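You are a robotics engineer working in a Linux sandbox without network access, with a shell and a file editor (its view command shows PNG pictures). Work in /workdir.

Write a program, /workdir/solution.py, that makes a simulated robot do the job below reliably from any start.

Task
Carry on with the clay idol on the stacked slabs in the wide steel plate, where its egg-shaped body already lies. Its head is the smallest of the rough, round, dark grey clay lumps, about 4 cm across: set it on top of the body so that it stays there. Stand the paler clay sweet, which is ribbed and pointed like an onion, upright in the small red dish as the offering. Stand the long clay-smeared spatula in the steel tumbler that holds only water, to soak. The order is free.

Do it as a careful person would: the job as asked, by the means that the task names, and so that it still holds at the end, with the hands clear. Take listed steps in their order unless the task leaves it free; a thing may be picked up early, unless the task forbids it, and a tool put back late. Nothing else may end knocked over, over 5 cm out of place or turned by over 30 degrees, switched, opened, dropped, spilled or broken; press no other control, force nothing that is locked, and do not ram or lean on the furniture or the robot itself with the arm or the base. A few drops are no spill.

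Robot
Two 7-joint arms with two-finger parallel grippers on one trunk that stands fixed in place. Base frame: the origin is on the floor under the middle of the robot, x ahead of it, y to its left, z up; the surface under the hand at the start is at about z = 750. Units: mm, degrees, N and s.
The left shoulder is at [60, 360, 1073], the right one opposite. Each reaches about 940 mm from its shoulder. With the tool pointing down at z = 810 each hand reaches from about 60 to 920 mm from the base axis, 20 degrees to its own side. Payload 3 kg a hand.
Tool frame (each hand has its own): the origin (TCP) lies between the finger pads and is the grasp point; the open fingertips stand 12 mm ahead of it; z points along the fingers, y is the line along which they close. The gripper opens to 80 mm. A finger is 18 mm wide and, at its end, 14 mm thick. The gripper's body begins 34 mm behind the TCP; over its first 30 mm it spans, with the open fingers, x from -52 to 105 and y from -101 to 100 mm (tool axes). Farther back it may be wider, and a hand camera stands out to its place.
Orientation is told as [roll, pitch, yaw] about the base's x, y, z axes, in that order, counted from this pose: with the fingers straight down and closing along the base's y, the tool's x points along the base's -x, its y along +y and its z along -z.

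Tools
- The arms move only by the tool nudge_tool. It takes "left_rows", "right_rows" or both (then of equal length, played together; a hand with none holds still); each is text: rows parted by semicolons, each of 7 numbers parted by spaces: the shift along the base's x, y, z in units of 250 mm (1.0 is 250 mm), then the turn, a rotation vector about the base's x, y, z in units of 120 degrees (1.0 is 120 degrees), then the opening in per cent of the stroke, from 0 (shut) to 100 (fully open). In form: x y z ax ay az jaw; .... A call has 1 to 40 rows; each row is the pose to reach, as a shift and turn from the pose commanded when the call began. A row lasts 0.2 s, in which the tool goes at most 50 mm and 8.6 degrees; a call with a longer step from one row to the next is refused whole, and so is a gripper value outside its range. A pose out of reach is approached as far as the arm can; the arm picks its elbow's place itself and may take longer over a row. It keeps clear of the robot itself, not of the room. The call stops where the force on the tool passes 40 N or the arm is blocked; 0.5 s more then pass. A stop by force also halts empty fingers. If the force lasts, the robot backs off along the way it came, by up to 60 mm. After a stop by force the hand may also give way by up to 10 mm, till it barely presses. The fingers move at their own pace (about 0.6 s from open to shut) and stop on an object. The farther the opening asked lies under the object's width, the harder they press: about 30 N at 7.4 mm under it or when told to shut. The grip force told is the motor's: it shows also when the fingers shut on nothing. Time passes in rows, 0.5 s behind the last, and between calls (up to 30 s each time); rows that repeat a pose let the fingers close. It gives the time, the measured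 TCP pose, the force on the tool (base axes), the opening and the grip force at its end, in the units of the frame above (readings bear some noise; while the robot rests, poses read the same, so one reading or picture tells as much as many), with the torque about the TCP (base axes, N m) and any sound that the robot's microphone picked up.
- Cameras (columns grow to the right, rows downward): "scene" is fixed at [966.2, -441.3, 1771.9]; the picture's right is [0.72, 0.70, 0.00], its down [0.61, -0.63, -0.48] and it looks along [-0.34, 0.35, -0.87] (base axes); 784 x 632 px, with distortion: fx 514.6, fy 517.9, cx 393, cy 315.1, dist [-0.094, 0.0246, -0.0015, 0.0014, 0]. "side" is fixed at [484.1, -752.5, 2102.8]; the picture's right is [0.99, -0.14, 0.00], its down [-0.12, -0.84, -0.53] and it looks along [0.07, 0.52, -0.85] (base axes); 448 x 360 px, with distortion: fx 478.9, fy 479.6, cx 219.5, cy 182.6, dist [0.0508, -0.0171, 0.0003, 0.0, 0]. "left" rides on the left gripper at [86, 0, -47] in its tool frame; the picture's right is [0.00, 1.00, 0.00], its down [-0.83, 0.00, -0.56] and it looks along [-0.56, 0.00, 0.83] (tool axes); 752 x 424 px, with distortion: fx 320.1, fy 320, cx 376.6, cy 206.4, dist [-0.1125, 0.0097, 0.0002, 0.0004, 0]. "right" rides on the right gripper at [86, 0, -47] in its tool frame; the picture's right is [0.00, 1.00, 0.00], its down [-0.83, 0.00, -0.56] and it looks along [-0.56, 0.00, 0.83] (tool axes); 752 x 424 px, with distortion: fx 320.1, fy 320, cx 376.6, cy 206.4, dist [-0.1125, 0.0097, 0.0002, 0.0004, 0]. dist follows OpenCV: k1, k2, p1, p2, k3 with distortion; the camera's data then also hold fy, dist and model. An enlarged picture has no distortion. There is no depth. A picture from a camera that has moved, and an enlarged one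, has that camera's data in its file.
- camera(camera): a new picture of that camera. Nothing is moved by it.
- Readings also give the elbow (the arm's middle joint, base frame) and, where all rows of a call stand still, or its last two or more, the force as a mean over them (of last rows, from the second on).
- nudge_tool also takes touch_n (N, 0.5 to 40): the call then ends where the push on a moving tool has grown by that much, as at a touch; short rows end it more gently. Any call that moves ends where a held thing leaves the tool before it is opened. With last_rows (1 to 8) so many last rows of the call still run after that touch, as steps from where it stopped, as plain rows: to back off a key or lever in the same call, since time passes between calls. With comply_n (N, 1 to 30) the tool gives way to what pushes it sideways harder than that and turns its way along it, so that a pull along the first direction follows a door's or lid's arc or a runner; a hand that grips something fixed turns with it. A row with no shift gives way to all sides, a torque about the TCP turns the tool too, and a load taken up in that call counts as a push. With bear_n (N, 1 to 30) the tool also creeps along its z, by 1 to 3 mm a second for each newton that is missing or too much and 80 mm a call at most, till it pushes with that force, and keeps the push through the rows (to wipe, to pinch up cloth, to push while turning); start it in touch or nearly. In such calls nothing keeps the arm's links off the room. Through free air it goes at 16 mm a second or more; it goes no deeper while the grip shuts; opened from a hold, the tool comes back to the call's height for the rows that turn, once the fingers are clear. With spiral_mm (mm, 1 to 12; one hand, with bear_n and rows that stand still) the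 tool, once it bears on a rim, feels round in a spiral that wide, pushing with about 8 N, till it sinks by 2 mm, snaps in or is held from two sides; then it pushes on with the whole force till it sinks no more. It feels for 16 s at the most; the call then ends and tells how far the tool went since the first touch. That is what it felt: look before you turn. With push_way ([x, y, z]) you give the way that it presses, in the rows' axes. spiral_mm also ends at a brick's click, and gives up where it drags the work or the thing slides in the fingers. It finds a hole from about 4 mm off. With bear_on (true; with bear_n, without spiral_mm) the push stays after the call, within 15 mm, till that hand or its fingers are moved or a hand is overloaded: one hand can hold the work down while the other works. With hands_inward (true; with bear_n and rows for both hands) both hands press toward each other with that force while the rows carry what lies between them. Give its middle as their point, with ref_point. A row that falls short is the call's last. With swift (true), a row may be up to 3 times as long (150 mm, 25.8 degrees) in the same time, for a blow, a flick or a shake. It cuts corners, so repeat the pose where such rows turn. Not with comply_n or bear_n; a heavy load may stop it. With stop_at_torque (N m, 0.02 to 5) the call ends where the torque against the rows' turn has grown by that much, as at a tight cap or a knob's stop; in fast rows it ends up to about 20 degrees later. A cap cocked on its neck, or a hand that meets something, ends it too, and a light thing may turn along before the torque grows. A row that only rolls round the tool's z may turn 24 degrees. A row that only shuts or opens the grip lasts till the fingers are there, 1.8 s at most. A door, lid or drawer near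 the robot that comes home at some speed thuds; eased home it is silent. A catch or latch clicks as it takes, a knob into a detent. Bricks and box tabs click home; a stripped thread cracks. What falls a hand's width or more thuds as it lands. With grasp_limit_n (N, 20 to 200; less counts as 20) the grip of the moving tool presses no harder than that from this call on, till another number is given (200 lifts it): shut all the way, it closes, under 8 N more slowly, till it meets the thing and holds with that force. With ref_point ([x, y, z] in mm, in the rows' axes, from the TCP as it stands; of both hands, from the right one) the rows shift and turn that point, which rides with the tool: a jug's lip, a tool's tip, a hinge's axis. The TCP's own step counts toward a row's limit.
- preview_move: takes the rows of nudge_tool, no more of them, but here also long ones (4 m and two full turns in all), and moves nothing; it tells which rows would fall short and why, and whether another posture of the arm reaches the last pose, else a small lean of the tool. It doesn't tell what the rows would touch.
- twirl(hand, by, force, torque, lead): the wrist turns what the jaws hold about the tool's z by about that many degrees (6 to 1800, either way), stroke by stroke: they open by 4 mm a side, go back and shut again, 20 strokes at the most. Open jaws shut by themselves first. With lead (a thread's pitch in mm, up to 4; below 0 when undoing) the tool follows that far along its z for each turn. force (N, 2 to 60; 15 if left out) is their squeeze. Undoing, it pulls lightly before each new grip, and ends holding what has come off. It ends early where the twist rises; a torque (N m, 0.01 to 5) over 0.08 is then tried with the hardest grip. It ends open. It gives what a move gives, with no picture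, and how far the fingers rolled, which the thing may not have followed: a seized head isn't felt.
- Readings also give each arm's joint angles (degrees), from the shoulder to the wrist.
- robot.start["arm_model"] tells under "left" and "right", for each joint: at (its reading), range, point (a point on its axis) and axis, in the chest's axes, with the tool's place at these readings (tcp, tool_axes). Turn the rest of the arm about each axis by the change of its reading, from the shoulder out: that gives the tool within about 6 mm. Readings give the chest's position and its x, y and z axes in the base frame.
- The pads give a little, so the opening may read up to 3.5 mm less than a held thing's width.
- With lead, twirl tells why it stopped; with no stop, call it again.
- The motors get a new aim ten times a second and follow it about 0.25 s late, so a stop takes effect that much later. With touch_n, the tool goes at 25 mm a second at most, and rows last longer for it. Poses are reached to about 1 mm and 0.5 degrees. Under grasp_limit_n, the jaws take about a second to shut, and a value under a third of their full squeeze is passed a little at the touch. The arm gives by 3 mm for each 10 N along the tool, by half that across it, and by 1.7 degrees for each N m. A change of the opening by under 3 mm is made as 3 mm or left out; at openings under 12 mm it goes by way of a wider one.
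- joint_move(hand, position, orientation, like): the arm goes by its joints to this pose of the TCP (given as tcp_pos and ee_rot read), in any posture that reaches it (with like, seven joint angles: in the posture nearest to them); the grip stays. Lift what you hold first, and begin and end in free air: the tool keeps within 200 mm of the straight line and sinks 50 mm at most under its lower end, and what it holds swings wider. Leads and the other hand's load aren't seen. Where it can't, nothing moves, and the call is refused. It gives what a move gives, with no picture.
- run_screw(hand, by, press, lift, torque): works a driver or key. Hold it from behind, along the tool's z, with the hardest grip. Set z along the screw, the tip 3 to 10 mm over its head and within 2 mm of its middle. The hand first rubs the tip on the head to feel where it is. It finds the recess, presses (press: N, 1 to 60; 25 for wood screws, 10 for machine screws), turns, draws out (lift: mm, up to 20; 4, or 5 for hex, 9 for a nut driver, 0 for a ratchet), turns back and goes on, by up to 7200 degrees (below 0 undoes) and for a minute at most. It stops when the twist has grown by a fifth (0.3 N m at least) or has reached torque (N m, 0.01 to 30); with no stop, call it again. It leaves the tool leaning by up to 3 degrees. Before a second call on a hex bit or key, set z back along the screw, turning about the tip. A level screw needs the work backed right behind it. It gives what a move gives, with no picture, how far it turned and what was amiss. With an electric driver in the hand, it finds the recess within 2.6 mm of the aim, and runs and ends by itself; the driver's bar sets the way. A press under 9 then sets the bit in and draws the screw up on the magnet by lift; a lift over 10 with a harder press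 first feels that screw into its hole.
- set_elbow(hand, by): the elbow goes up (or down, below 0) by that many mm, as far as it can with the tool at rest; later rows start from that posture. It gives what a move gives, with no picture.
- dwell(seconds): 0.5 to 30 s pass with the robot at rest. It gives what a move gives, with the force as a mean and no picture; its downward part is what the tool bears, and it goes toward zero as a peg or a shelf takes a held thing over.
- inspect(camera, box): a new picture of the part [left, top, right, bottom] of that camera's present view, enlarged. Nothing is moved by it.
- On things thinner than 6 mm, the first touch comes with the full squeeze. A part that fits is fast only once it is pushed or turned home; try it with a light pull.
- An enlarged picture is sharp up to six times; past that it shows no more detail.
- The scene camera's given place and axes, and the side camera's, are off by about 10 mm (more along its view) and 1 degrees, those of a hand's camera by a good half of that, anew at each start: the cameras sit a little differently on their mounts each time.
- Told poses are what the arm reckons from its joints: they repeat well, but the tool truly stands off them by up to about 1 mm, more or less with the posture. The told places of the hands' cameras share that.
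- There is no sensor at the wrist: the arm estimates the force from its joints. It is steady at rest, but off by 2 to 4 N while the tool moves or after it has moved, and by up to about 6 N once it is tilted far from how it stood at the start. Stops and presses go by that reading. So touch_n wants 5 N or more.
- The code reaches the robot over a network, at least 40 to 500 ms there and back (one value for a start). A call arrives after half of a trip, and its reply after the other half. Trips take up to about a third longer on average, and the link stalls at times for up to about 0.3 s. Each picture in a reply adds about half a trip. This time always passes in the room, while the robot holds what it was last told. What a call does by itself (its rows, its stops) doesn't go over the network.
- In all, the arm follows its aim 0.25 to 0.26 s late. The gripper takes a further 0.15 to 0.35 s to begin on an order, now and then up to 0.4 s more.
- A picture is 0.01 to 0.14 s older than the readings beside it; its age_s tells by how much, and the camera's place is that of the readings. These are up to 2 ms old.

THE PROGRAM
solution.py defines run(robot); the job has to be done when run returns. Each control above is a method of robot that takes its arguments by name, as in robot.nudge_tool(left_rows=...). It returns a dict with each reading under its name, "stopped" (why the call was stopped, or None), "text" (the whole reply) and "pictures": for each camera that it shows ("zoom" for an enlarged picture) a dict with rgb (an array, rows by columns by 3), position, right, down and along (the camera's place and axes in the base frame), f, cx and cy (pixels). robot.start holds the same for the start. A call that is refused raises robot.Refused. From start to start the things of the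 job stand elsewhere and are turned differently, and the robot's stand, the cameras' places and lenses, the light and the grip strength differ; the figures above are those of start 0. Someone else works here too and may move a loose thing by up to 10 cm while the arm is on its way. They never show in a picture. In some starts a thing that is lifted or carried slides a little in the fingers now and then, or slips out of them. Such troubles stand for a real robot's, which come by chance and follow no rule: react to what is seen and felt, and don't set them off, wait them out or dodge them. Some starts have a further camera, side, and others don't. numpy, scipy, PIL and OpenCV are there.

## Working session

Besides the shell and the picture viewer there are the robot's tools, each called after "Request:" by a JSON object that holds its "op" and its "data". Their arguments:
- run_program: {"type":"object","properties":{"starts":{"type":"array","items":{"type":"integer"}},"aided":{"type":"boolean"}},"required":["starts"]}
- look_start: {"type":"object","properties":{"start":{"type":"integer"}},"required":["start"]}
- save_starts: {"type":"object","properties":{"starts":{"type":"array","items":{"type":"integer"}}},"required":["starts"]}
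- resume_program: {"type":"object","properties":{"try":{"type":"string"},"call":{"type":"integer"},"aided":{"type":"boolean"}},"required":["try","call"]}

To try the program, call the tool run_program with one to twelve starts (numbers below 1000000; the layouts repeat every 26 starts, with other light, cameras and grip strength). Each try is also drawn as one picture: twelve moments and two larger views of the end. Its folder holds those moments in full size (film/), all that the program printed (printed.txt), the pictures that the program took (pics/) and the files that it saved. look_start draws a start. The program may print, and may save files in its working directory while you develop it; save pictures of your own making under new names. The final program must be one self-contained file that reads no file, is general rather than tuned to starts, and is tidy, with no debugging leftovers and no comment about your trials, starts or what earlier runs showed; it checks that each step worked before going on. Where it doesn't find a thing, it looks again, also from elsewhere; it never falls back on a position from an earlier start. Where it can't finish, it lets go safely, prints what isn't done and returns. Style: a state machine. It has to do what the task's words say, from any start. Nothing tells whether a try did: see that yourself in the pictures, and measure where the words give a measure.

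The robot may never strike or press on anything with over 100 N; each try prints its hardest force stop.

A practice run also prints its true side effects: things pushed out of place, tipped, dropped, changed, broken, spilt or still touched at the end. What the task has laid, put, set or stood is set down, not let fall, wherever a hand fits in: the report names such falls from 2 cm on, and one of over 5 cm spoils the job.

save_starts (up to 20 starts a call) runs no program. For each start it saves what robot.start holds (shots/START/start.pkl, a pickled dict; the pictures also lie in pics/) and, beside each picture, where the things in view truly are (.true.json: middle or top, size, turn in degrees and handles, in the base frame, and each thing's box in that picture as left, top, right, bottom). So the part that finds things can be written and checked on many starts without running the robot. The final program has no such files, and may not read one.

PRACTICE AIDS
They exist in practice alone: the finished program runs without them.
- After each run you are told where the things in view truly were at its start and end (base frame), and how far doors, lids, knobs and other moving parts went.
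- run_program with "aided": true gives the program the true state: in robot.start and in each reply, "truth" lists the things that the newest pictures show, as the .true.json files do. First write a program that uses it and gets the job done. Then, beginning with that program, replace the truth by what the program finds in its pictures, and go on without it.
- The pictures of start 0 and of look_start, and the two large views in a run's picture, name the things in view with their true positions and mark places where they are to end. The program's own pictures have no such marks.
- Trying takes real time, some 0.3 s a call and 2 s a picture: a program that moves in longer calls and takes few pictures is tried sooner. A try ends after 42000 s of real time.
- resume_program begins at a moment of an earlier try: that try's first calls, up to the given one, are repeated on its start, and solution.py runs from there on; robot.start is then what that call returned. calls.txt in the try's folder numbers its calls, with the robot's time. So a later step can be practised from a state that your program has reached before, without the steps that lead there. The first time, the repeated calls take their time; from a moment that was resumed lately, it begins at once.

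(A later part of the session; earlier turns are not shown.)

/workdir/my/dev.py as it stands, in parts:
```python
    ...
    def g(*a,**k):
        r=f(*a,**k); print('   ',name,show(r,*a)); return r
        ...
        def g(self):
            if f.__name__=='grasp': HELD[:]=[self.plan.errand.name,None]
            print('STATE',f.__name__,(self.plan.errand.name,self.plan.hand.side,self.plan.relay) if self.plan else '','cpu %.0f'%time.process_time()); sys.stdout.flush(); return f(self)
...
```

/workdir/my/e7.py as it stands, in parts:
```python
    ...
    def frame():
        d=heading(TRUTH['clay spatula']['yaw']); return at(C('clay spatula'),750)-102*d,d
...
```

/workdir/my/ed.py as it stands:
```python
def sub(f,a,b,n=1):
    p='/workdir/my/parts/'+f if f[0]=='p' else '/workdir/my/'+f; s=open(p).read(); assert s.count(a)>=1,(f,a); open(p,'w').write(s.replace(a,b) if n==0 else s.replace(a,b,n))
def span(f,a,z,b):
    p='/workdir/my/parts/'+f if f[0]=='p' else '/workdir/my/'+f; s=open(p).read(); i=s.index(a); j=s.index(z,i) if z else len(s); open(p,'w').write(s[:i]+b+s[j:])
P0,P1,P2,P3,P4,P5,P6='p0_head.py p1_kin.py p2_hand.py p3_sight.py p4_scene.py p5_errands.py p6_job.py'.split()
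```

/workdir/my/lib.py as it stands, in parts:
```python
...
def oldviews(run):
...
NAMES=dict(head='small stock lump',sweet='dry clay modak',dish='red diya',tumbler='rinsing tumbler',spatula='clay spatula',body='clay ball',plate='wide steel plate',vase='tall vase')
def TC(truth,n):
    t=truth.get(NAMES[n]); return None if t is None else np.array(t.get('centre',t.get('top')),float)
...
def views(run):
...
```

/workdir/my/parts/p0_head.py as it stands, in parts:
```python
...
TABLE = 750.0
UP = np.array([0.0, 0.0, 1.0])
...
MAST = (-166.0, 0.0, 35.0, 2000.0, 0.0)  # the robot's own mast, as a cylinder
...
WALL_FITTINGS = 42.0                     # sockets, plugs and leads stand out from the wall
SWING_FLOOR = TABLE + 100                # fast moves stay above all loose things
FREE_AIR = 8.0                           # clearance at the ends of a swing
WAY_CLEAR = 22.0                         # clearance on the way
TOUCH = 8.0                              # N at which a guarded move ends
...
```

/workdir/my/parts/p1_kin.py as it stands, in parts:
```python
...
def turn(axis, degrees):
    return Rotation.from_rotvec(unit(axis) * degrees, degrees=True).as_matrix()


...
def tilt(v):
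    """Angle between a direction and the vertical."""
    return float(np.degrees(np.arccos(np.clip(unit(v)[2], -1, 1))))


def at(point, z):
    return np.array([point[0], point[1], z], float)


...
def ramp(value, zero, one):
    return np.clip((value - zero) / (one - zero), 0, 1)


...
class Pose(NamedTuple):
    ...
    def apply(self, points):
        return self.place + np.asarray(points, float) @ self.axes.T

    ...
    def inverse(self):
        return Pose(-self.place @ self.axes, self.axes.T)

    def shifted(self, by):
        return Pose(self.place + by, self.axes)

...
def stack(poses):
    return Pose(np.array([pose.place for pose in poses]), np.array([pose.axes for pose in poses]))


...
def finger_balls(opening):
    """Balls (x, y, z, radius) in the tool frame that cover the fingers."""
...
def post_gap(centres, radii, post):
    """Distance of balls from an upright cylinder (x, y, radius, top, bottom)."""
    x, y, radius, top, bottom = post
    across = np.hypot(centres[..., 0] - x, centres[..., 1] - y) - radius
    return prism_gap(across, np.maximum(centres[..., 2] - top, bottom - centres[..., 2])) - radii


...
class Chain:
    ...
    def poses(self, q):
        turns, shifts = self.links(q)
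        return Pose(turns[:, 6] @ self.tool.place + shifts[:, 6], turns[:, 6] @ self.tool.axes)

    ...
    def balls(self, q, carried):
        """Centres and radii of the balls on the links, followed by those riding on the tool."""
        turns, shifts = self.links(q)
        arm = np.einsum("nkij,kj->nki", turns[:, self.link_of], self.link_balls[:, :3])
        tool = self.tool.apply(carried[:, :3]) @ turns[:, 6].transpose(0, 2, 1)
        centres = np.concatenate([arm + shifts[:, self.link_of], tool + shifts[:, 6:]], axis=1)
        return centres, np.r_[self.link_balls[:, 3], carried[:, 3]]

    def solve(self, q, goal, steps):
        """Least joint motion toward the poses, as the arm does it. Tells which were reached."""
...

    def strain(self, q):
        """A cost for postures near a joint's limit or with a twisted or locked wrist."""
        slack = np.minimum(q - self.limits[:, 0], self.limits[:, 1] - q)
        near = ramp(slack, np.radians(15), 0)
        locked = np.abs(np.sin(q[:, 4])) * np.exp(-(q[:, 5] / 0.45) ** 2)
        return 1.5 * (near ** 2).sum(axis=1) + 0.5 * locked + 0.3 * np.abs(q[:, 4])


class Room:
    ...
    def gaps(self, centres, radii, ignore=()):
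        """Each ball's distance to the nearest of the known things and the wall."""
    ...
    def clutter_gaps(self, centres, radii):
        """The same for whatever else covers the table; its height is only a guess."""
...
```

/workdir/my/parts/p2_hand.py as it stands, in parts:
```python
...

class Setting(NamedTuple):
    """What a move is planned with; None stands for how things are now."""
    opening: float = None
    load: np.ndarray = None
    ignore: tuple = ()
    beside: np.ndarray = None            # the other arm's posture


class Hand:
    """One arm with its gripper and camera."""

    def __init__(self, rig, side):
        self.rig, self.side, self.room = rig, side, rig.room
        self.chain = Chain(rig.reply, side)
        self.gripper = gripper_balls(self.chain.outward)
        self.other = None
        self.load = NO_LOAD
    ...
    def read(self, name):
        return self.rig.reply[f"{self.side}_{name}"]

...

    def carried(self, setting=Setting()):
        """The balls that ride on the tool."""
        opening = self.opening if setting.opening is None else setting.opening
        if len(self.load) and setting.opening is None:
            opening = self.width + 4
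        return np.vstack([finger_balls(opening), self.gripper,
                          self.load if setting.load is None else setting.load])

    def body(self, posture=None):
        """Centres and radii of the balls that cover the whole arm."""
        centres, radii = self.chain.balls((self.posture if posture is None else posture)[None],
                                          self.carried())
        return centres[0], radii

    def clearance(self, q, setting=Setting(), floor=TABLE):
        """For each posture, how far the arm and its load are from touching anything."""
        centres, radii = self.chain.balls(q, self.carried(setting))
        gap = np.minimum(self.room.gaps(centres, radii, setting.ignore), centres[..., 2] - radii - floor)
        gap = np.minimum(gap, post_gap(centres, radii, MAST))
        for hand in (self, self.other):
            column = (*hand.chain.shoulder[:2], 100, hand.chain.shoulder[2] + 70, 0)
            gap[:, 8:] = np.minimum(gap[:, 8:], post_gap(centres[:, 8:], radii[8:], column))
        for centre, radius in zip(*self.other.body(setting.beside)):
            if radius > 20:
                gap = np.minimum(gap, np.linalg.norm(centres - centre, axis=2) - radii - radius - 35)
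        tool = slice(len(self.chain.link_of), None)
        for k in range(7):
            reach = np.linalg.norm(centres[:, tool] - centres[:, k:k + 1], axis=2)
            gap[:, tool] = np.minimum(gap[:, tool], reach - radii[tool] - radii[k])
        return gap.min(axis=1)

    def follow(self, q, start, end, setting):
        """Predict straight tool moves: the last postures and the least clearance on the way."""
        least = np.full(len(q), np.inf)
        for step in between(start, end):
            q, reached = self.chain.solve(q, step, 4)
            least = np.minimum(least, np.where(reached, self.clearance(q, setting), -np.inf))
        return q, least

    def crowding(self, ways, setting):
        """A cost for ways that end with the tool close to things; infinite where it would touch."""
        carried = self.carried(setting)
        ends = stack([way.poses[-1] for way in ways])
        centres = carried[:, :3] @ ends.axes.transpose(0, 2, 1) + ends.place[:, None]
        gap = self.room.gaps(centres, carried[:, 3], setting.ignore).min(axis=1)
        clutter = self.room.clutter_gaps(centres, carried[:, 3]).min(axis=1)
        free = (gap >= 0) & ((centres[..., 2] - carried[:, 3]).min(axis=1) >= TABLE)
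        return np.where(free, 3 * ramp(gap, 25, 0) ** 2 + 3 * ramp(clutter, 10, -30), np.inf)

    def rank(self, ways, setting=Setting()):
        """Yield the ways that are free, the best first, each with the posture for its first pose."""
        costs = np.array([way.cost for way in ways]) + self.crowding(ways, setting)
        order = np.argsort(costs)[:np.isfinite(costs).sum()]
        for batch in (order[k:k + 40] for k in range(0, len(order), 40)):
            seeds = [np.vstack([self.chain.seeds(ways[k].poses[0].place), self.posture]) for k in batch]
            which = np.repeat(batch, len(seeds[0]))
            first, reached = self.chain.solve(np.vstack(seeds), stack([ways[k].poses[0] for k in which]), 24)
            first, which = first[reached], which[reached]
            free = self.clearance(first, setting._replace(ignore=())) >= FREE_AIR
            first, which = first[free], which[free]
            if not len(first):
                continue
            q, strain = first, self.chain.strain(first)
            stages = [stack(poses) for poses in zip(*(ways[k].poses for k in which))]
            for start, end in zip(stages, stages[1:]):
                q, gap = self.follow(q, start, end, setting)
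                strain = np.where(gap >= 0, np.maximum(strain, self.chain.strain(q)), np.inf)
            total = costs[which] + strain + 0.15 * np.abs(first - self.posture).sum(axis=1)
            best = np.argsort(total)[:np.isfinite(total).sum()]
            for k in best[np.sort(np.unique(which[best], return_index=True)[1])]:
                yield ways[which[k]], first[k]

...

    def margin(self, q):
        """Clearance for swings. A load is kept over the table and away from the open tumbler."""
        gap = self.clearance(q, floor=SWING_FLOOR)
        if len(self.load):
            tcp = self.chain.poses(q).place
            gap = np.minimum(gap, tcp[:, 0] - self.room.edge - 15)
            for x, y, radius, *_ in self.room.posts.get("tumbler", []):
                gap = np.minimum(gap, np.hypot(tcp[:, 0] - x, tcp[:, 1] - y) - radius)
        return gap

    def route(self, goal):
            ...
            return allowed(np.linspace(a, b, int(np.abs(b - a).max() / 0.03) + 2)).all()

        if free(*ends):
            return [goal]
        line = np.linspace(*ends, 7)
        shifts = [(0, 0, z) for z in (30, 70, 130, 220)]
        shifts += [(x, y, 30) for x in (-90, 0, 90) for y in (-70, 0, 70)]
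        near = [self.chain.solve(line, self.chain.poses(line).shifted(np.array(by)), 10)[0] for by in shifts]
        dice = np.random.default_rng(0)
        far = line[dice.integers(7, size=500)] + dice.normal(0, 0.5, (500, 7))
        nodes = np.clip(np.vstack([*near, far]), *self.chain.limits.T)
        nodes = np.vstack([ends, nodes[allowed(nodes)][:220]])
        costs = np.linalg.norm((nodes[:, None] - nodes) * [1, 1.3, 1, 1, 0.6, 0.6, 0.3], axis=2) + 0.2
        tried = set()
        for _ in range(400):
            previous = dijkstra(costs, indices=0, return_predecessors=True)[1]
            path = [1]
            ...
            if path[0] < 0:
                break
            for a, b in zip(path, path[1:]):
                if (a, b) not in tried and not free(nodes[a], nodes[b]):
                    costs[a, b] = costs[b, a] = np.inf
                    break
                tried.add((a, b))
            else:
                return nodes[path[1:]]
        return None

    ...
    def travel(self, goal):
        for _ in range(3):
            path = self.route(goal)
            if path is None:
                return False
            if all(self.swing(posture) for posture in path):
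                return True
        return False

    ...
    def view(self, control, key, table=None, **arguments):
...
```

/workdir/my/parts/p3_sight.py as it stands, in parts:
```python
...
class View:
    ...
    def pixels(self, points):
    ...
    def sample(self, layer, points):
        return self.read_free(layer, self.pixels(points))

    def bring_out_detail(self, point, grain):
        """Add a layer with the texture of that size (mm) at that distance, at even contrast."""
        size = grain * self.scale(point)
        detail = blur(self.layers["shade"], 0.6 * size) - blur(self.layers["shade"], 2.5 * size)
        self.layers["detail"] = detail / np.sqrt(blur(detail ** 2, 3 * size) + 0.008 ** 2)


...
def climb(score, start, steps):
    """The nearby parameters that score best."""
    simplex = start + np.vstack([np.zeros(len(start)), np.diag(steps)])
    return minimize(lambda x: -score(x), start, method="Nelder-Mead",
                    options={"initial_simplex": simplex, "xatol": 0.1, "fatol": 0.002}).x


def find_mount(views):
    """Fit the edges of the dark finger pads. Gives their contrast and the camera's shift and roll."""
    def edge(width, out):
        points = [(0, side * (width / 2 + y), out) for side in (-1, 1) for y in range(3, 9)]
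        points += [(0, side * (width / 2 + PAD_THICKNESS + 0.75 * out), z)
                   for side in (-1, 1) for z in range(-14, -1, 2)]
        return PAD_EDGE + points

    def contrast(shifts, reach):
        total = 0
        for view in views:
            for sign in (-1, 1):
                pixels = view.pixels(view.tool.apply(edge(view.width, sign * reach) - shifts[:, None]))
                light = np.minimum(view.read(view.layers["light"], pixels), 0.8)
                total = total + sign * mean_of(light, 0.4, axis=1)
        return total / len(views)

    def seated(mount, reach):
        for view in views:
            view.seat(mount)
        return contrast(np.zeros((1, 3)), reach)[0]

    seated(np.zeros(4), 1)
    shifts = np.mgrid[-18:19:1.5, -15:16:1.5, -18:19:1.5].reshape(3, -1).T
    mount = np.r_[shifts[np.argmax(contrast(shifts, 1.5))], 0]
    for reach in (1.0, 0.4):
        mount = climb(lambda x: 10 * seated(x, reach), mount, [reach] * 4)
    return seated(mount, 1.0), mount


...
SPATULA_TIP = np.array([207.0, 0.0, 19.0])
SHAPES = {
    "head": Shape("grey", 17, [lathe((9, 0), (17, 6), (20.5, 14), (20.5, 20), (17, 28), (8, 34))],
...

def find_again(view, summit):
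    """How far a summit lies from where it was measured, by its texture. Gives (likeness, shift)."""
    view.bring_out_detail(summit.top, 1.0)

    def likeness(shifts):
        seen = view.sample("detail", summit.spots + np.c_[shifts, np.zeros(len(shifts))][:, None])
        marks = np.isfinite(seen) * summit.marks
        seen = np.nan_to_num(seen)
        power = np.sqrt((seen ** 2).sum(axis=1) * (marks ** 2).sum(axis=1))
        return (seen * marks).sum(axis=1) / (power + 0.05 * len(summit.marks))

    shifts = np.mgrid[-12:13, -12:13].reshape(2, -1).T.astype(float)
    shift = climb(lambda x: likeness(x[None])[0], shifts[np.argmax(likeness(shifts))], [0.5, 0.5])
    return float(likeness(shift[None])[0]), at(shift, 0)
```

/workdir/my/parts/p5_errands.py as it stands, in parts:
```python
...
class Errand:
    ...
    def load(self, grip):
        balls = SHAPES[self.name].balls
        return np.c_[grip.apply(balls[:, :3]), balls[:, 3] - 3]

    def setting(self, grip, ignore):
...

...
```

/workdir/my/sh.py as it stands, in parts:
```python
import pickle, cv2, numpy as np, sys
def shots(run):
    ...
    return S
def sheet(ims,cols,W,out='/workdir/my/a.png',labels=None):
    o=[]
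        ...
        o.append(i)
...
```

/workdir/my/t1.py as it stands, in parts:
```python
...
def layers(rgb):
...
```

```bash
cd /workdir; python - <<'E'
import sys,glob; sys.path.insert(0,'my')
from lib import *
for n in (0,2,5,6,7,8,9):
    S=pickle.load(open(f'runs/011_start{n}/shots.pkl','rb'))
    ks=[k for k,s in enumerate(S) if s['tag'].startswith('set_down') and TC(s['truth'],'sweet') is not None and TC(s['truth'],'sweet')[2]>790][:2]
    if not ks: print(n,'none'); continue
    k=ks[-1]; t=S[k]['truth']; t2=S[k+1]['truth']; d=TC(t,'dish')
    print(n,k,'held',(TC(t,'sweet')-d).round(1),t[NAMES['sweet']].get('tilt'),'after',(TC(t2,'sweet')-TC(t2,'dish')).round(1),t2[NAMES['sweet']].get('tilt'),'dish moved',(TC(t2,'dish')-d).round(1))
E
sed -n 83,102p runs/011_start6/log.txt | cut -c1-150;  sed -n 67,85p runs/011_start9/log.txt | cut -c1-150; grep -n "^" runs/011_start8/log.txt | sed -n 78,102p | cut -c1-150
```

```text
0 16 held [ 0.  0. 79.] 0 after [-2.  1. 22.] 0 dish moved [0. 0. 0.]
2 27 held [-10.  18.  71.] 1 after [ 1.  0. 22.] 0 dish moved [0. 0. 0.]
5 15 held [-3.  5. 78.] 0 after [ 5. -3. 22.] 0 dish moved [0. 0. 0.]
6 20 held [ 1.  0. 79.] 0 after [-11.  -9.  24.] 35 dish moved [0. 0. 0.]
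7 21 held [ 3. -5. 78.] 0 after [-1.  0. 22.] 0 dish moved [0. 0. 0.]
8 20 held [-11.  14.  73.] 0 after [-1.  0. 22.] 0 dish moved [0. 0. 0.]
9 16 held [-4. -6. 78.] 1 after [-2. -4. 22.] 0 dish moved [0. 0. 0.]
      INHAND sweet [-4.5 -0.3 -1. ] 
70.9 nudge right [278.5, -19.8, 813.1] [0.1, 0.0, 75.1] F [1.0, 0.7, -1.5] w 37.3 25.9   
72.5 nudge right [278.5, -19.8, 880.4] [0.1, 0.0, 75.2] F [-0.8, 1.2, -2.3] w 37.3 26.2   
STATE deliver ('sweet', 'right', False) cpu 14
75.5 joint right [434.9, -174.2, 914.5] [0.1, 0.0, 45.1] F [-0.2, -0.2, -0.8] w 37.3 26.5   [ 17  -6  10 152   2  34 -20]
77.1 joint right [491.0, -396.7, 887.7] [-0.2, 0.1, 15.1] F [-0.3, 1.0, 0.0] w 37.3 25.8   [  1   0  -6 150   0  30 -20]
   pic 19 right right set_down
   NOTE dish [ 491. -399.  750.] err (array([-2.8, -1.9]), 0, None)
80.2 nudge right [491.0, -398.5, 833.8] [0.0, 0.1, 15.0] F [-0.9, 0.7, 0.6] w 37.3 26.4 {'touch_n': 8.0}  
   pic 20 right right set_down
   NOTE dish [ 490. -399.  750.] err (array([-4.1, -2.1]), 0, None)
82.7 nudge right [489.8, -398.7, 799.0] [0.0, 0.1, 15.0] F [-0.2, 0.5, -0.1] w 37.3 25.6 {'touch_n': 8.0}  
84.7 nudge right [489.7, -398.8, 787.1] [0.0, 0.1, 15.0] F [0.1, -0.1, 0.7] w 37.3 26.0 {'touch_n': 5}  
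86.2 nudge right [489.7, -398.8, 787.1] [0.0, 0.1, 15.0] F [0.2, 0.0, 1.1] w 43.2 0.2   
      INHAND sweet [ 8.3 -5.2  7.1] SLID
87.4 nudge right [489.7, -398.8, 787.1] [0.0, 0.1, 15.0] F [0.1, -0.1, 1.1] w 56.2 0.1   
   NOTE sweet [ 490. -399.  756.] err (array([6.9, 6.9]), 0, 35)
89.0 nudge right [489.4, -398.7, 826.6] [0.0, 0.1, 15.0] F [-0.5, 0.3, -2.1] w 56.2 0.2   
STATE verify ('sweet', 'right', False) cpu 15
91.2 nudge right [490.6, -399.2, 873.8] [0.0, 0.1, 15.0] F [-1.6, -0.2, -0.7] w 56.2 0.0   
      INHAND sweet [-2.3  0.8 -0.6] 
59.0 nudge left [342.4, 276.4, 881.5] [-0.2, 10.1, -14.8] F [1.3, -0.2, -0.5] w 35.3 24.9   
STATE deliver ('sweet', 'left', False) cpu 12
61.6 joint left [390.6, -3.5, 919.2] [2.0, 11.9, -85.4] F [1.8, 1.1, 0.9] w 35.3 25.2   [-53 -37 101 130  33  56 -60]
63.1 joint left [325.4, -162.1, 888.1] [-0.2, 10.1, -120.0] F [1.4, 0.2, 0.4] w 35.3 25.2   [-61 -41 121 113  32  54 -76]
   pic 15 left left set_down
   NOTE dish [ 331. -153.  750.] err (array([0.3, 2.4]), 0, None)
66.6 nudge left [328.6, -158.8, 834.5] [-0.2, 10.1, -119.9] F [-0.5, 0.1, 2.1] w 35.3 25.2 {'touch_n': 8.0}  
   pic 16 left left set_down
   NOTE dish [ 332. -152.  750.] err (array([1.2, 3. ]), 0, None)
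69.3 nudge left [332.2, -152.8, 800.1] [-0.2, 10.1, -119.9] F [-0.9, 0.5, 1.2] w 35.3 25.2 {'touch_n': 8.0}  
71.5 nudge left [331.7, -152.7, 788.1] [-0.2, 10.1, -119.9] F [-0.2, 1.4, 0.9] w 35.3 25.0 {'touch_n': 5}  
73.0 nudge left [331.7, -152.7, 788.1] [-0.2, 10.1, -119.9] F [-0.3, 1.4, 1.3] w 41.3 0.2   
      INHAND sweet [-8.5  0.8  8.7] SLID
74.2 nudge left [331.7, -152.7, 788.1] [-0.2, 10.1, -119.9] F [-0.3, 1.5, 1.3] w 56.3 0.1   
   NOTE sweet [ 332. -152.  756.] err (array([3.2, 7. ]), 0, 0)
76.0 nudge left [329.0, -158.1, 827.6] [-0.2, 10.1, -119.9] F [1.5, -1.0, -0.6] w 56.3 0.2   
STATE verify ('sweet', 'left', False) cpu 12
77.5 nudge left [328.5, -158.3, 873.8] [-0.1, 10.0, -120.0] F [0.6, -1.2, -0.6] w 56.3 0.1   
78:77.2 nudge left [395.9, 53.4, 882.9] [0.0, 30.1, 75.1] F [-1.4, -0.1, -0.2] w 34.8 21.3   
79:STATE deliver ('sweet', 'left', False) cpu 14
80:80.9 joint left [460.5, -71.2, 930.3] [-35.6, 7.0, -2.5] F [-1.5, 0.4, 0.2] w 34.8 21.7   [-10  23  55 129  35  23   8]
81:83.5 joint left [497.3, -178.1, 924.5] [-15.3, -30.7, -71.4] F [-1.2, 0.3, 0.5] w 34.5 26.3   [ 16  34  36 109  22  24 -51]
82:86.1 joint left [492.9, -286.3, 901.4] [25.7, -10.5, -156.8] F [-1.2, 1.2, 1.0] w 34.5 27.2   [  41   44   17   89   10   26 -112]
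83:88.5 joint left [413.0, -414.5, 917.7] [-0.1, 30.2, 120.2] F [-1.8, -0.3, -0.2] w 34.5 26.2   [  68   54   -4   69   -1   27 -172]
84:89.7 joint left [412.8, -414.6, 888.3] [0.0, 30.2, 119.8] F [-2.0, 0.0, -0.5] w 34.5 27.3   [  68   57   -3   68   -1   25 -172]
85:   pic 19 left left set_down
86:   NOTE dish [ 427. -437.  750.] err (array([-1. , -3.5]), 0, None)
87:93.5 nudge left [416.1, -418.2, 831.4] [0.0, 30.1, 119.8] F [-1.7, 0.5, -0.2] w 34.5 26.8 {'touch_n': 8.0}  
88:   pic 20 left left set_down
89:   NOTE dish [ 428. -436.  750.] err (array([-0. , -2.7]), 0, None)
90:96.3 nudge left [426.5, -432.3, 802.2] [0.0, 30.1, 119.8] F [-0.7, -0.1, 0.1] w 34.5 26.4 {'touch_n': 8.0}  
91:98.5 nudge left [426.6, -432.3, 790.0] [0.0, 30.1, 119.8] F [-2.4, 0.5, 0.6] w 34.5 26.3 {'touch_n': 5}  
92:99.9 nudge left [426.6, -432.3, 790.1] [0.0, 30.1, 119.8] F [-2.7, 0.4, 1.2] w 40.5 0.1   
93:      INHAND sweet [-5.4  0.  10.9] SLID
94:101.3 nudge left [426.6, -432.3, 790.2] [0.0, 30.1, 119.8] F [-2.6, 0.0, 1.1] w 55.5 0.1   
95:   NOTE sweet [ 428. -436.  756.] err (array([ 1. , -2.7]), 0, 0)
96:103.1 nudge left [415.9, -414.9, 824.2] [0.0, 30.2, 119.9] F [-1.6, -0.4, -0.3] w 55.5 0.2   
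97:STATE verify ('sweet', 'left', False) cpu 15
98:104.7 nudge left [416.3, -415.2, 874.9] [-0.1, 30.1, 119.8] F [-1.2, -0.2, -0.9] w 55.5 0.1   
99:112.6 joint right [502.1, -449.8, 1100.6] [0.7, 5.9, -24.9] F [1.1, 1.6, 0.0] w 80.0 0.0   [ -4 -15  -7 129   0  71  14]
100:113.8 joint right [495.7, -474.9, 1036.2] [0.3, 8.1, -29.7] F [-0.3, 0.2, 0.5] w 80.0 0.0   [ -6 -10  -9 134   1  64  14]
101:   pic 21 right right look_down_on
102:    scan (['sweet'], [(0.23, 574, -562), (0.22, 507, -371), (0.21, 576, -439)])
```

```bash
cd /workdir; python - <<'E'
import sys,glob; sys.path.insert(0,'my')
from lib import *
V=views('011_start8'); v=V[21]
print(v.tag, v.eye, v.tool.place)
V6=views('011_start6'); 
k=[i for i,u in enumerate(V6) if i>20 and u.zoom][0]
sheet([v.rgb,v.layers['grey'],V6[k-1].rgb,V6[k].rgb],2,700)
E
sed -n 102,108p runs/011_start8/log.txt | cut -c1-150
```

```text
look_down_on<examine<is_done [ 433.53086854 -435.11412471 1094.30155818] [ 495.7 -474.9 1036.2]
    scan (['sweet'], [(0.23, 574, -562), (0.22, 507, -371), (0.21, 576, -439)])
setback in verify: the sweet does not stand in the red dish
STATE recover ('sweet', 'left', False) cpu 18
115.4 nudge left [416.2, -415.2, 874.7] [0.0, 30.1, 119.8] F [-2.0, 0.6, 0.3] w 55.5 0.0   
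116.8 nudge left [408.4, -402.5, 900.2] [0.0, 30.1, 119.8] F [-0.3, 1.0, -0.2] w 55.5 0.1   
STATE calibrate  cpu 18
STATE survey  cpu 18
```

View /workdir/my/a.png

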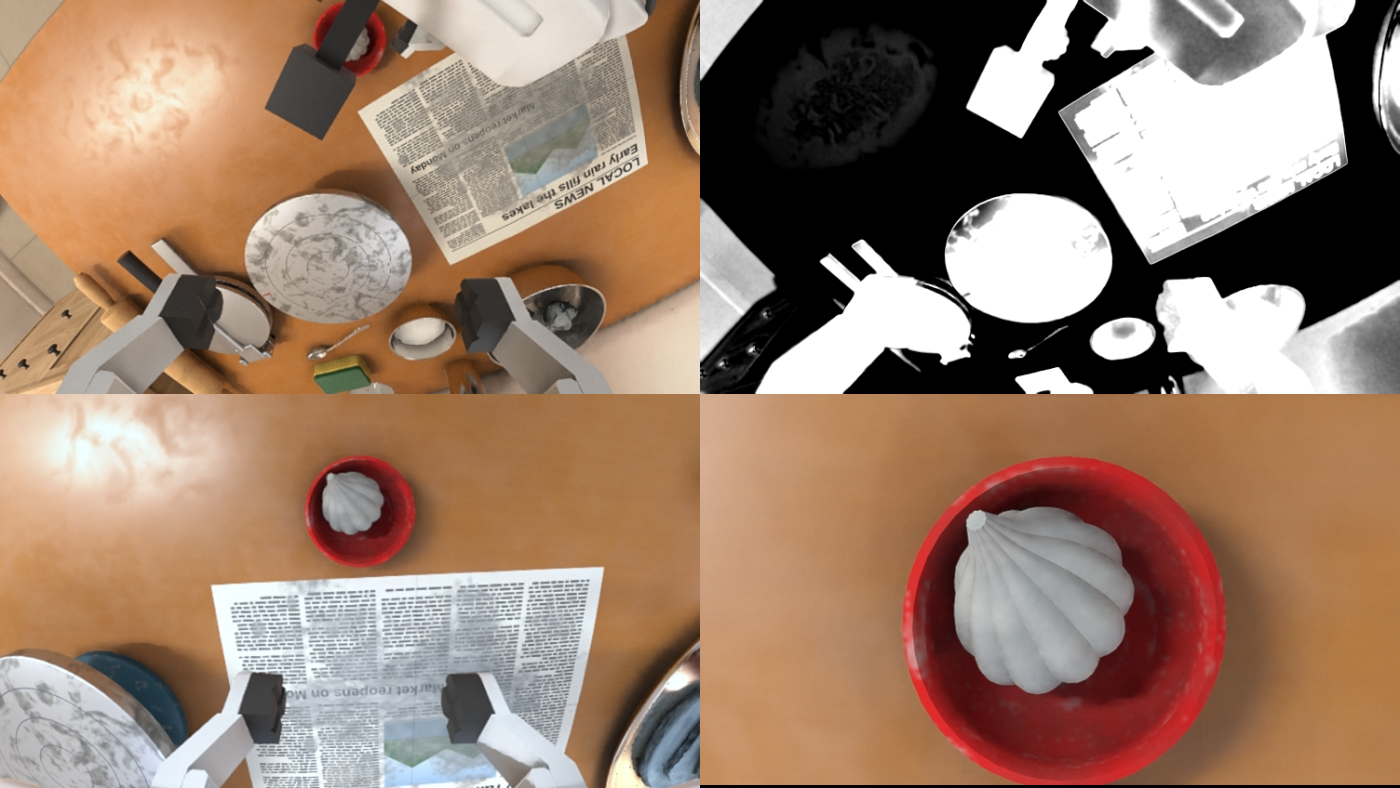

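```bash
cd /workdir; for n in 0 3 5 6 7 8; do echo "== $n"; awk '/STATE grasp \(.head/{f=1} /STATE verify|STATE recover/{f=0} f' runs/011_start$n/log.txt | grep nudge | sed -E 's/.*(left|right) \[[^,]*, [^,]*, ([^]]*)\].*F \[[^,]*, [^,]*, ([^]]*)\] w ([^ ]*) ([^ ]*).*/z\2 f\3 w\4 g\5/' | tr '\n' '|'; echo; done
```

```text
== 0
z768.3 f-0.5 w45.8 g2.4|z768.2 f-0.5 w43.0 g6.2|z768.2 f-0.5 w42.8 g5.8|z780.3 f-0.9 w42.8 g5.7|z802.5 f-0.6 w42.8 g5.2|z879.0 f0.0 w42.8 g6.2|z858.4 f-2.3 w42.6 g5.2|z840.5 f-1.6 w42.6 g4.8|z830.5 f0.3 w42.4 g2.5|z825.6 f0.6 w43.7 g0.1|z828.0 f-0.1 w41.5 g0.1|z829.0 f0.0 w47.5 g0.0|z829.0 f-0.1 w55.4 g0.1|z878.5 f-2.2 w55.4 g0.0|
== 3
z768.5 f1.3 w45.0 g4.4|z768.5 f1.3 w45.0 g4.6|z780.6 f1.0 w44.8 g4.1|z810.4 f0.5 w44.8 g4.2|z879.1 f-0.2 w44.8 g4.4|z862.9 f1.2 w44.8 g4.4|z840.9 f0.6 w44.8 g5.1|z831.6 f2.6 w44.6 g3.2|z828.4 f3.7 w44.3 g2.1|z830.4 f1.0 w44.3 g1.6|z830.5 f1.6 w50.2 g0.1|z830.5 f1.6 w56.3 g0.0|z890.4 f1.9 w56.3 g0.1|
== 5
z768.6 f0.4 w45.1 g0.0|z768.6 f0.3 w42.0 g0.2|z768.6 f0.6 w39.8 g3.0|z768.7 f0.8 w37.4 g8.8|z768.7 f0.7 w37.4 g8.0|z780.5 f-0.1 w37.4 g8.0|z809.7 f-1.3 w37.4 g8.0|z878.8 f-1.4 w37.4 g8.0|z862.7 f0.2 w37.2 g7.2|z840.9 f1.9 w37.2 g7.3|z833.2 f2.7 w36.7 g6.0|z832.2 f6.4 w36.7 g5.8|z832.7 f3.2 w36.7 g6.2|z831.7 f1.1 w42.7 g0.1|z831.8 f1.1 w55.7 g0.1|z890.3 f0.4 w55.7 g0.0|
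== 6
z768.4 f0.6 w45.7 g2.7|z768.3 f2.2 w39.2 g17.1|z768.6 f-0.1 w41.4 g0.1|z768.4 f-0.3 w39.2 g1.6|z768.5 f-0.2 w37.3 g7.9|z768.5 f-0.2 w37.3 g7.8|z780.4 f-3.1 w37.3 g7.5|z811.3 f-2.0 w37.3 g7.9|z878.9 f-2.1 w37.3 g7.3|z864.5 f-0.1 w37.1 g7.4|z842.5 f-0.6 w37.1 g7.5|z833.2 f0.9 w36.5 g8.9|z831.1 f2.7 w37.1 g5.6|z831.7 f0.6 w37.1 g4.9|z831.8 f0.4 w43.0 g0.1|z831.8 f0.4 w56.0 g0.1|z892.0 f-1.9 w56.0 g0.0|
== 7
z769.0 f-2.0 w45.0 g4.6|z769.0 f-1.9 w45.0 g4.2|z780.9 f-1.7 w45.0 g4.1|z811.2 f-1.4 w45.0 g4.4|z879.4 f-1.1 w45.0 g4.5|z864.9 f-0.5 w45.0 g4.2|z842.3 f-1.2 w45.0 g4.3|z823.9 f1.6 w44.2 g1.4|
== 8
z768.9 f1.6 w45.0 g0.1|z769.0 f-0.1 w40.8 g5.2|z769.0 f-0.1 w40.8 g5.4|z780.5 f-0.6 w40.8 g5.2|z808.5 f-2.0 w40.8 g5.6|z879.1 f-0.1 w40.8 g5.7|z862.4 f-0.9 w40.8 g5.2|z840.8 f-0.3 w40.8 g5.1|z833.3 f0.4 w40.5 g4.0|z830.9 f4.8 w40.5 g4.0|z831.6 f1.1 w40.5 g4.1|z831.7 f0.4 w46.5 g0.0|z831.7 f0.4 w56.5 g0.1|z889.3 f-1.4 w56.5 g0.1|
```

```bash
cd /workdir
python - <<'E'
import sys; sys.path.insert(0,'my')
from ed import *
sub(P0,'''SWING_FLOOR = TABLE + 100                # fast moves stay above all loose things
''','''SWING_FLOOR = TABLE + 100                # fast moves stay above all loose things
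CARRY_CEILING = TABLE + 230              # a load stays below this where it can
''')
span(P2,'class Setting(','class Hand:','''class Setting(NamedTuple):
    """What a move is planned with; None stands for how things are now."""
    opening: float = None
    load: np.ndarray = None
    beside: np.ndarray = None            # the other arm's posture
    ignore: tuple = ()                   # things that the whole hand may come close to
    target: tuple = ()                   # things that only the fingers and the load may come close to
    spare: float = 0.0                   # room (mm) and joint play (degrees) to leave unused


''')
span(P2,'    def carried(','    def body(','''    def carried(self, setting=Setting()):
        """The balls that ride on the tool."""
        opening = self.opening if setting.opening is None else setting.opening
        if len(self.load) and setting.opening is None:
            opening = self.width + 4
        return np.vstack([self.gripper, finger_balls(opening),
                          self.load if setting.load is None else setting.load])

''')
span(P2,'    def clearance(','        gap = np.minimum(gap, post_gap(centres, radii, MAST))','''    def room_gaps(self, centres, radii, setting):
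        """Distances from the things in the room, for balls that end with the carried ones."""
        bulky = len(radii) - len(self.carried(setting)) + len(self.gripper)
        return np.hstack([self.room.gaps(centres[:, :bulky], radii[:bulky], setting.ignore),
                          self.room.gaps(centres[:, bulky:], radii[bulky:], setting.ignore + setting.target)])

    def clearance(self, q, setting=Setting(), floor=TABLE):
        """For each posture, how far the arm and its load are from touching anything."""
        centres, radii = self.chain.balls(q, self.carried(setting))
        gap = np.minimum(self.room_gaps(centres, radii, setting) - setting.spare,
                         centres[..., 2] - radii - floor)
''')
sub(P2,'''np.linalg.norm(centres - centre, axis=2) - radii - radius - 35)''','''np.linalg.norm(centres - centre, axis=2)
                                 - radii - radius - 35 - setting.spare)''')
sub(P2,'''            q, reached = self.chain.solve(q, step, 4)
''','''            q, reached = self.chain.solve(q, step, 4)
            reached &= self.chain.play(q).min(axis=1) >= np.radians(setting.spare)
''')
sub(P2,"gap = self.room.gaps(centres, carried[:, 3], setting.ignore).min(axis=1)","gap = self.room_gaps(centres, carried[:, 3], setting).min(axis=1)")
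sub(P2,"setting._replace(ignore=())","setting._replace(ignore=(), target=())")
sub(P1,'''    def strain(self, q):
        """A cost for postures near a joint's limit or with a twisted or locked wrist."""
        slack = np.minimum(q - self.limits[:, 0], self.limits[:, 1] - q)
        near = ramp(slack, np.radians(15), 0)
''','''    def play(self, q):
        """How far each joint is from its nearer limit."""
        return np.minimum(q - self.limits[:, 0], self.limits[:, 1] - q)

    def strain(self, q):
        """A cost for postures near a joint's limit or with a twisted or locked wrist."""
        near = ramp(self.play(q), np.radians(15), 0)
''')
span(P2,'    def margin(','        dice = np','''    def margins(self, q, careful):
        """Clearances for swings, in columns.

        A load might slip, so it is kept over the table and away from the open tumbler and, when
        careful, also low and off the clutter.
        """
        columns = [self.clearance(q, floor=SWING_FLOOR)]
        if len(self.load):
            tcp = self.chain.poses(q).place
            columns.append(tcp[:, 0] - self.room.edge - 15)
            for x, y, radius, *_ in self.room.posts.get("tumbler", []):
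                columns.append(np.hypot(tcp[:, 0] - x, tcp[:, 1] - y) - radius)
            if careful:
                columns.append(CARRY_CEILING - tcp[:, 2])
                columns.append(self.room.clutter_gaps(tcp * [1, 1, 0], 0) + WAY_CLEAR)
        return np.stack(columns, axis=1)

    def route(self, goal, careful):
        """Postures that lead to the goal through free air by plain joint moves, or None."""
        ends = np.array([self.posture, goal])
        end_margins = self.margins(ends, careful)

        def allowed(q):
            away = np.abs(q[:, None] - ends).max(axis=2, keepdims=True)
            needed = np.minimum((end_margins - 2 + 40 * away).min(axis=1), WAY_CLEAR)
            return (self.margins(q, careful) >= needed).all(axis=1)

        def free(a, b):
            return allowed(np.linspace(a, b, int(np.abs(b - a).max() / 0.03) + 2)).all()

        if free(*ends):
            return [goal]
        line = np.linspace(*ends, 7)
        level = Pose(np.linspace(*self.chain.poses(ends).place, 7), self.chain.poses(line).axes)
        shifts = [(0, 0, z) for z in (30, 70, 130, 220)]
        shifts += [(x, y, 40) for x in (-160, -80, 0, 80, 160) for y in (-80, 0, 80)]
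        near = [self.chain.solve(line, level.shifted(np.array(by)), 12)[0] for by in shifts]
''')
sub(P2,'''            path = self.route(goal)
            if path is None:
                return False
''','''            path = self.route(goal, careful=True) if len(self.load) else None
            path = path or self.route(goal, careful=False)
            if not path:
                return False
''')
sub(P2,"return nodes[path[1:]]","return list(nodes[path[1:]])")

# texture tracking
span(P3,'def find_again(',None,'''def find_again(view, summit):
    """How far a summit lies from where it was measured, by its texture. Gives (likeness, shift)."""
    view.bring_out_detail(summit.top, 1.0)

    def likeness(shifts):
        spots = summit.spots + np.c_[shifts, np.zeros(len(shifts))][:, None]
        return correlation(view.sample("detail", spots), summit.marks, 0.05)

    score, shift = search(likeness, np.mgrid[-12:13, -12:13])
    return score, at(shift, 0)


def smears(view, places, axes):
    """The pattern along the spatula's upper side, for stacked poses of it in the tool frame."""
    spots = view.tool.apply(SPATULA_SKIN.reshape(-1, 3) @ axes.transpose(0, 2, 1) + places[:, None])
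    shade = view.read(view.layers["shade"], view.pixels(spots)).reshape(len(places), -1, *SPATULA_SKIN.shape[1:-1])
    return np.tanh((shade[..., 2:] - shade[..., :-2]) / 0.15).reshape(len(places), -1)


def find_slide(before, now, grip):
    """How the spatula has slid between the finger pads from one picture to the next.

    Gives the likeness of its pattern and the new grip.
    """
    marks = smears(before, grip.place[None], grip.axes[None])[0]
    along, across = grip.axes[:, 0], grip.axes[:, 2]

    def grips(slides):
        turns = Rotation.from_rotvec(slides[:, 2:] * [0, 1, 0], degrees=True).as_matrix()
        return turns @ grip.place + slides[:, :1] * along + slides[:, 1:2] * across, turns @ grip.axes

    score, slide = search(lambda slides: correlation(smears(now, *grips(slides)), marks, 0.01),
                          np.mgrid[-15:15.1:1.25, -9:9.1:3, -15:15.1:1.5])
    return score, Pose(*(part[0] for part in grips(slide[None])))
''')
sub(P3,'''def find_mount(views):''','''def search(scores, lattice):
    """The best parameters on a lattice, refined. Gives (score, parameters)."""
    trials = lattice.reshape(len(lattice), -1).T.astype(float)
    start = trials[np.argmax(scores(trials))]
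    best = climb(lambda x: scores(x[None])[0], start, np.full(len(start), 0.5))
    return float(scores(best[None])[0]), best


def correlation(seen, marks, floor):
    """How alike each row is to the marks, where both are known; faint patterns count for less."""
    known = np.isfinite(seen + marks)
    seen, marks = np.where(known, seen, 0), np.where(known, marks, 0)
    power = np.sqrt((seen ** 2).sum(axis=1) * (marks ** 2).sum(axis=1))
    return (seen * marks).sum(axis=1) / (power + floor * seen.shape[1])


def find_mount(views):''')
sub(P3,'''SHAPES = {''','''SPATULA_SKIN = np.array(                 # lines along the top of its handle and its blade
    [[(x, y, 7.2 + 0.096 * x + np.sqrt(49 - y * y)) for x in np.linspace(25, 90, 60)] for y in (-4, -2, 0, 2, 4)]
    + [[(x, y * (1.1 - (x - 140) / 85), 3.7 + 0.235 * (x - 140)) for x in np.linspace(136, 196, 60)]
       for y in np.linspace(-9, 9, 9)])
SHAPES = {''')
sub(P3,'''.reshape(len(places), -1, *SPATULA_SKIN.shape[1:-1])
''','''
    shade = shade.reshape(len(places), *SPATULA_SKIN.shape[:2])
''')
E
cat > my/t9.py <<'E'
from lib import *
for r,k0,ks in (('009_start0',25,(26,27,28,29)),('009_start4',34,(35,36,37,38))):
    V=oldviews(r); v0=V[k0]; t=v0.truth[NAMES['spatula']]
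    ax=turn(UP,t['yaw']); sp=Pose(at(TC(v0.truth,'spatula')-102*ax[:,0],TABLE),ax); grip=v0.tool.inverse()@sp
    print(grip.place.round(1))
    for k in ks:
        t0=time.time(); s,g=find_slide(v0,V[k],grip); print(r,k,round(s,2),(g.apply(SPATULA_TIP)-grip.apply(SPATULA_TIP)).round(1),round(time.time()-t0,1))
    # synthetic: wrong reference
    for d in ((5,3,4),(-8,-4,-7),(0,5,10)):
        R=turn([0,1,0],d[2]); g2=Pose(R@grip.place+d[0]*grip.axes[:,0]+d[1]*grip.axes[:,2],R@grip.axes)
        marks=smears(v0,grip.place[None],grip.axes[None])[0]
        print(d,correlation(smears(V[ks[1]],g2.place[None],g2.axes[None]),marks,0.01))
    im=v0.rgb.copy()
    for p in v0.pixels(sp.apply(SPATULA_SKIN.reshape(-1,3)))[::2]: cv2.circle(im,tuple(int(x) for x in p),0,(255,255,0),-1)
sheet([im[:,250:500]],1,500)
E
cd my; python t9.py
```

```text
[-57.9   0.1 -19.4]
009_start0 26 0.91 [-0.  0. -0.] 1.1
009_start0 27 0.88 [-0.1  0.   0.2] 0.7
009_start0 28 0.88 [-0.2 -0.   0.3] 0.6
009_start0 29 0.69 [ 11.   -0.  -14.3] 0.6
(5, 3, 4) [-0.09797873]
(-8, -4, -7) [0.00123026]
(0, 5, 10) [0.09281547]
[-59.4  -0.8 -20. ]
009_start4 35 0.96 [-0.1 -0.   0.1] 0.8
009_start4 36 0.9 [ 4.5  0.  -8.5] 0.6
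009_start4 37 0.9 [ 4.4  0.  -8.3] 0.6
009_start4 38 0.71 [ 18.3  -0.  -27.8] 0.6
(5, 3, 4) [0.09353223]
(-8, -4, -7) [-0.05354267]
(0, 5, 10) [0.14847113]
```

View /workdir/my/a.png

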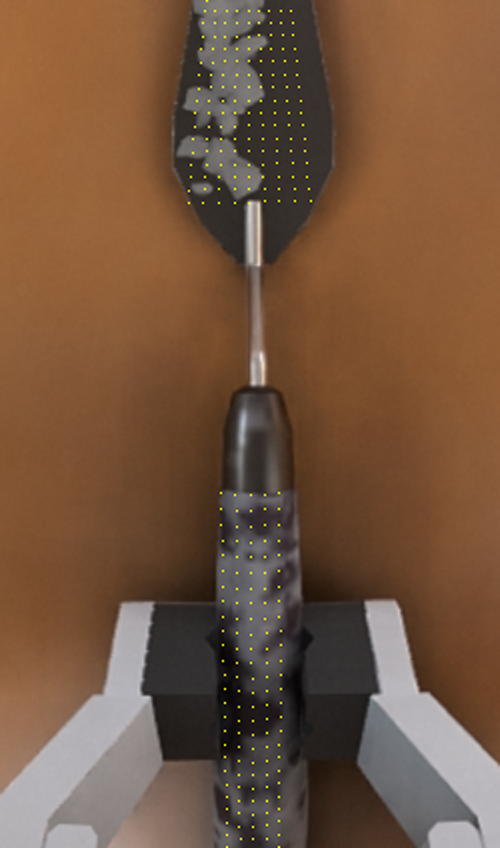

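```bash
cd /workdir/my; cat > t9.py <<'E'
from lib import *
for r,k0,ks in (('009_start0',25,(27,29)),('009_start4',34,(36,37,38))):
    V=oldviews(r); v0=V[k0]; t=v0.truth[NAMES['spatula']]
    ax=turn(UP,t['yaw']); sp=Pose(at(TC(v0.truth,'spatula')-102*ax[:,0],TABLE),ax); grip=v0.tool.inverse()@sp
    c=sp.inverse().apply(TC(v0.truth,'spatula'))
    for k in ks:
        s,g=find_slide(v0,V[k],grip); P=V[k].tool@g
        print(r,k,round(s,2),'centre err',(P.apply(c)-TC(V[k].truth,'spatula')).round(1),'untracked',((V[k].tool@grip).apply(c)-TC(V[k].truth,'spatula')).round(1),'pitch',round(tilt(P.axes[:,2])-13,1),round(tilt((V[k].tool@grip).axes[:,2])-13,1),V[k].truth[NAMES['spatula']]['tilt'])
E
python t9.py
```

```text
009_start0 27 0.88 centre err [ 0.7 -0.  -0.9] untracked [ 0.6  0.  -0.9] pitch 60.6 60.5 61
009_start0 29 0.69 centre err [-4.9  5.6 -0.3] untracked [ 1.  -0.8 -1.2] pitch 55.3 60.5 60
009_start4 36 0.9 centre err [0.1 0.3 0.5] untracked [ 0.6 -1.7 -0.8] pitch 56.7 60.6 57
009_start4 37 0.9 centre err [0.2 0.3 0.1] untracked [ 0.7 -1.7 -1.1] pitch 56.8 60.6 57
009_start4 38 0.71 centre err [-3.3 11.8  1.3] untracked [-0.  -1.4 -1.1] pitch 49.8 60.6 57
```

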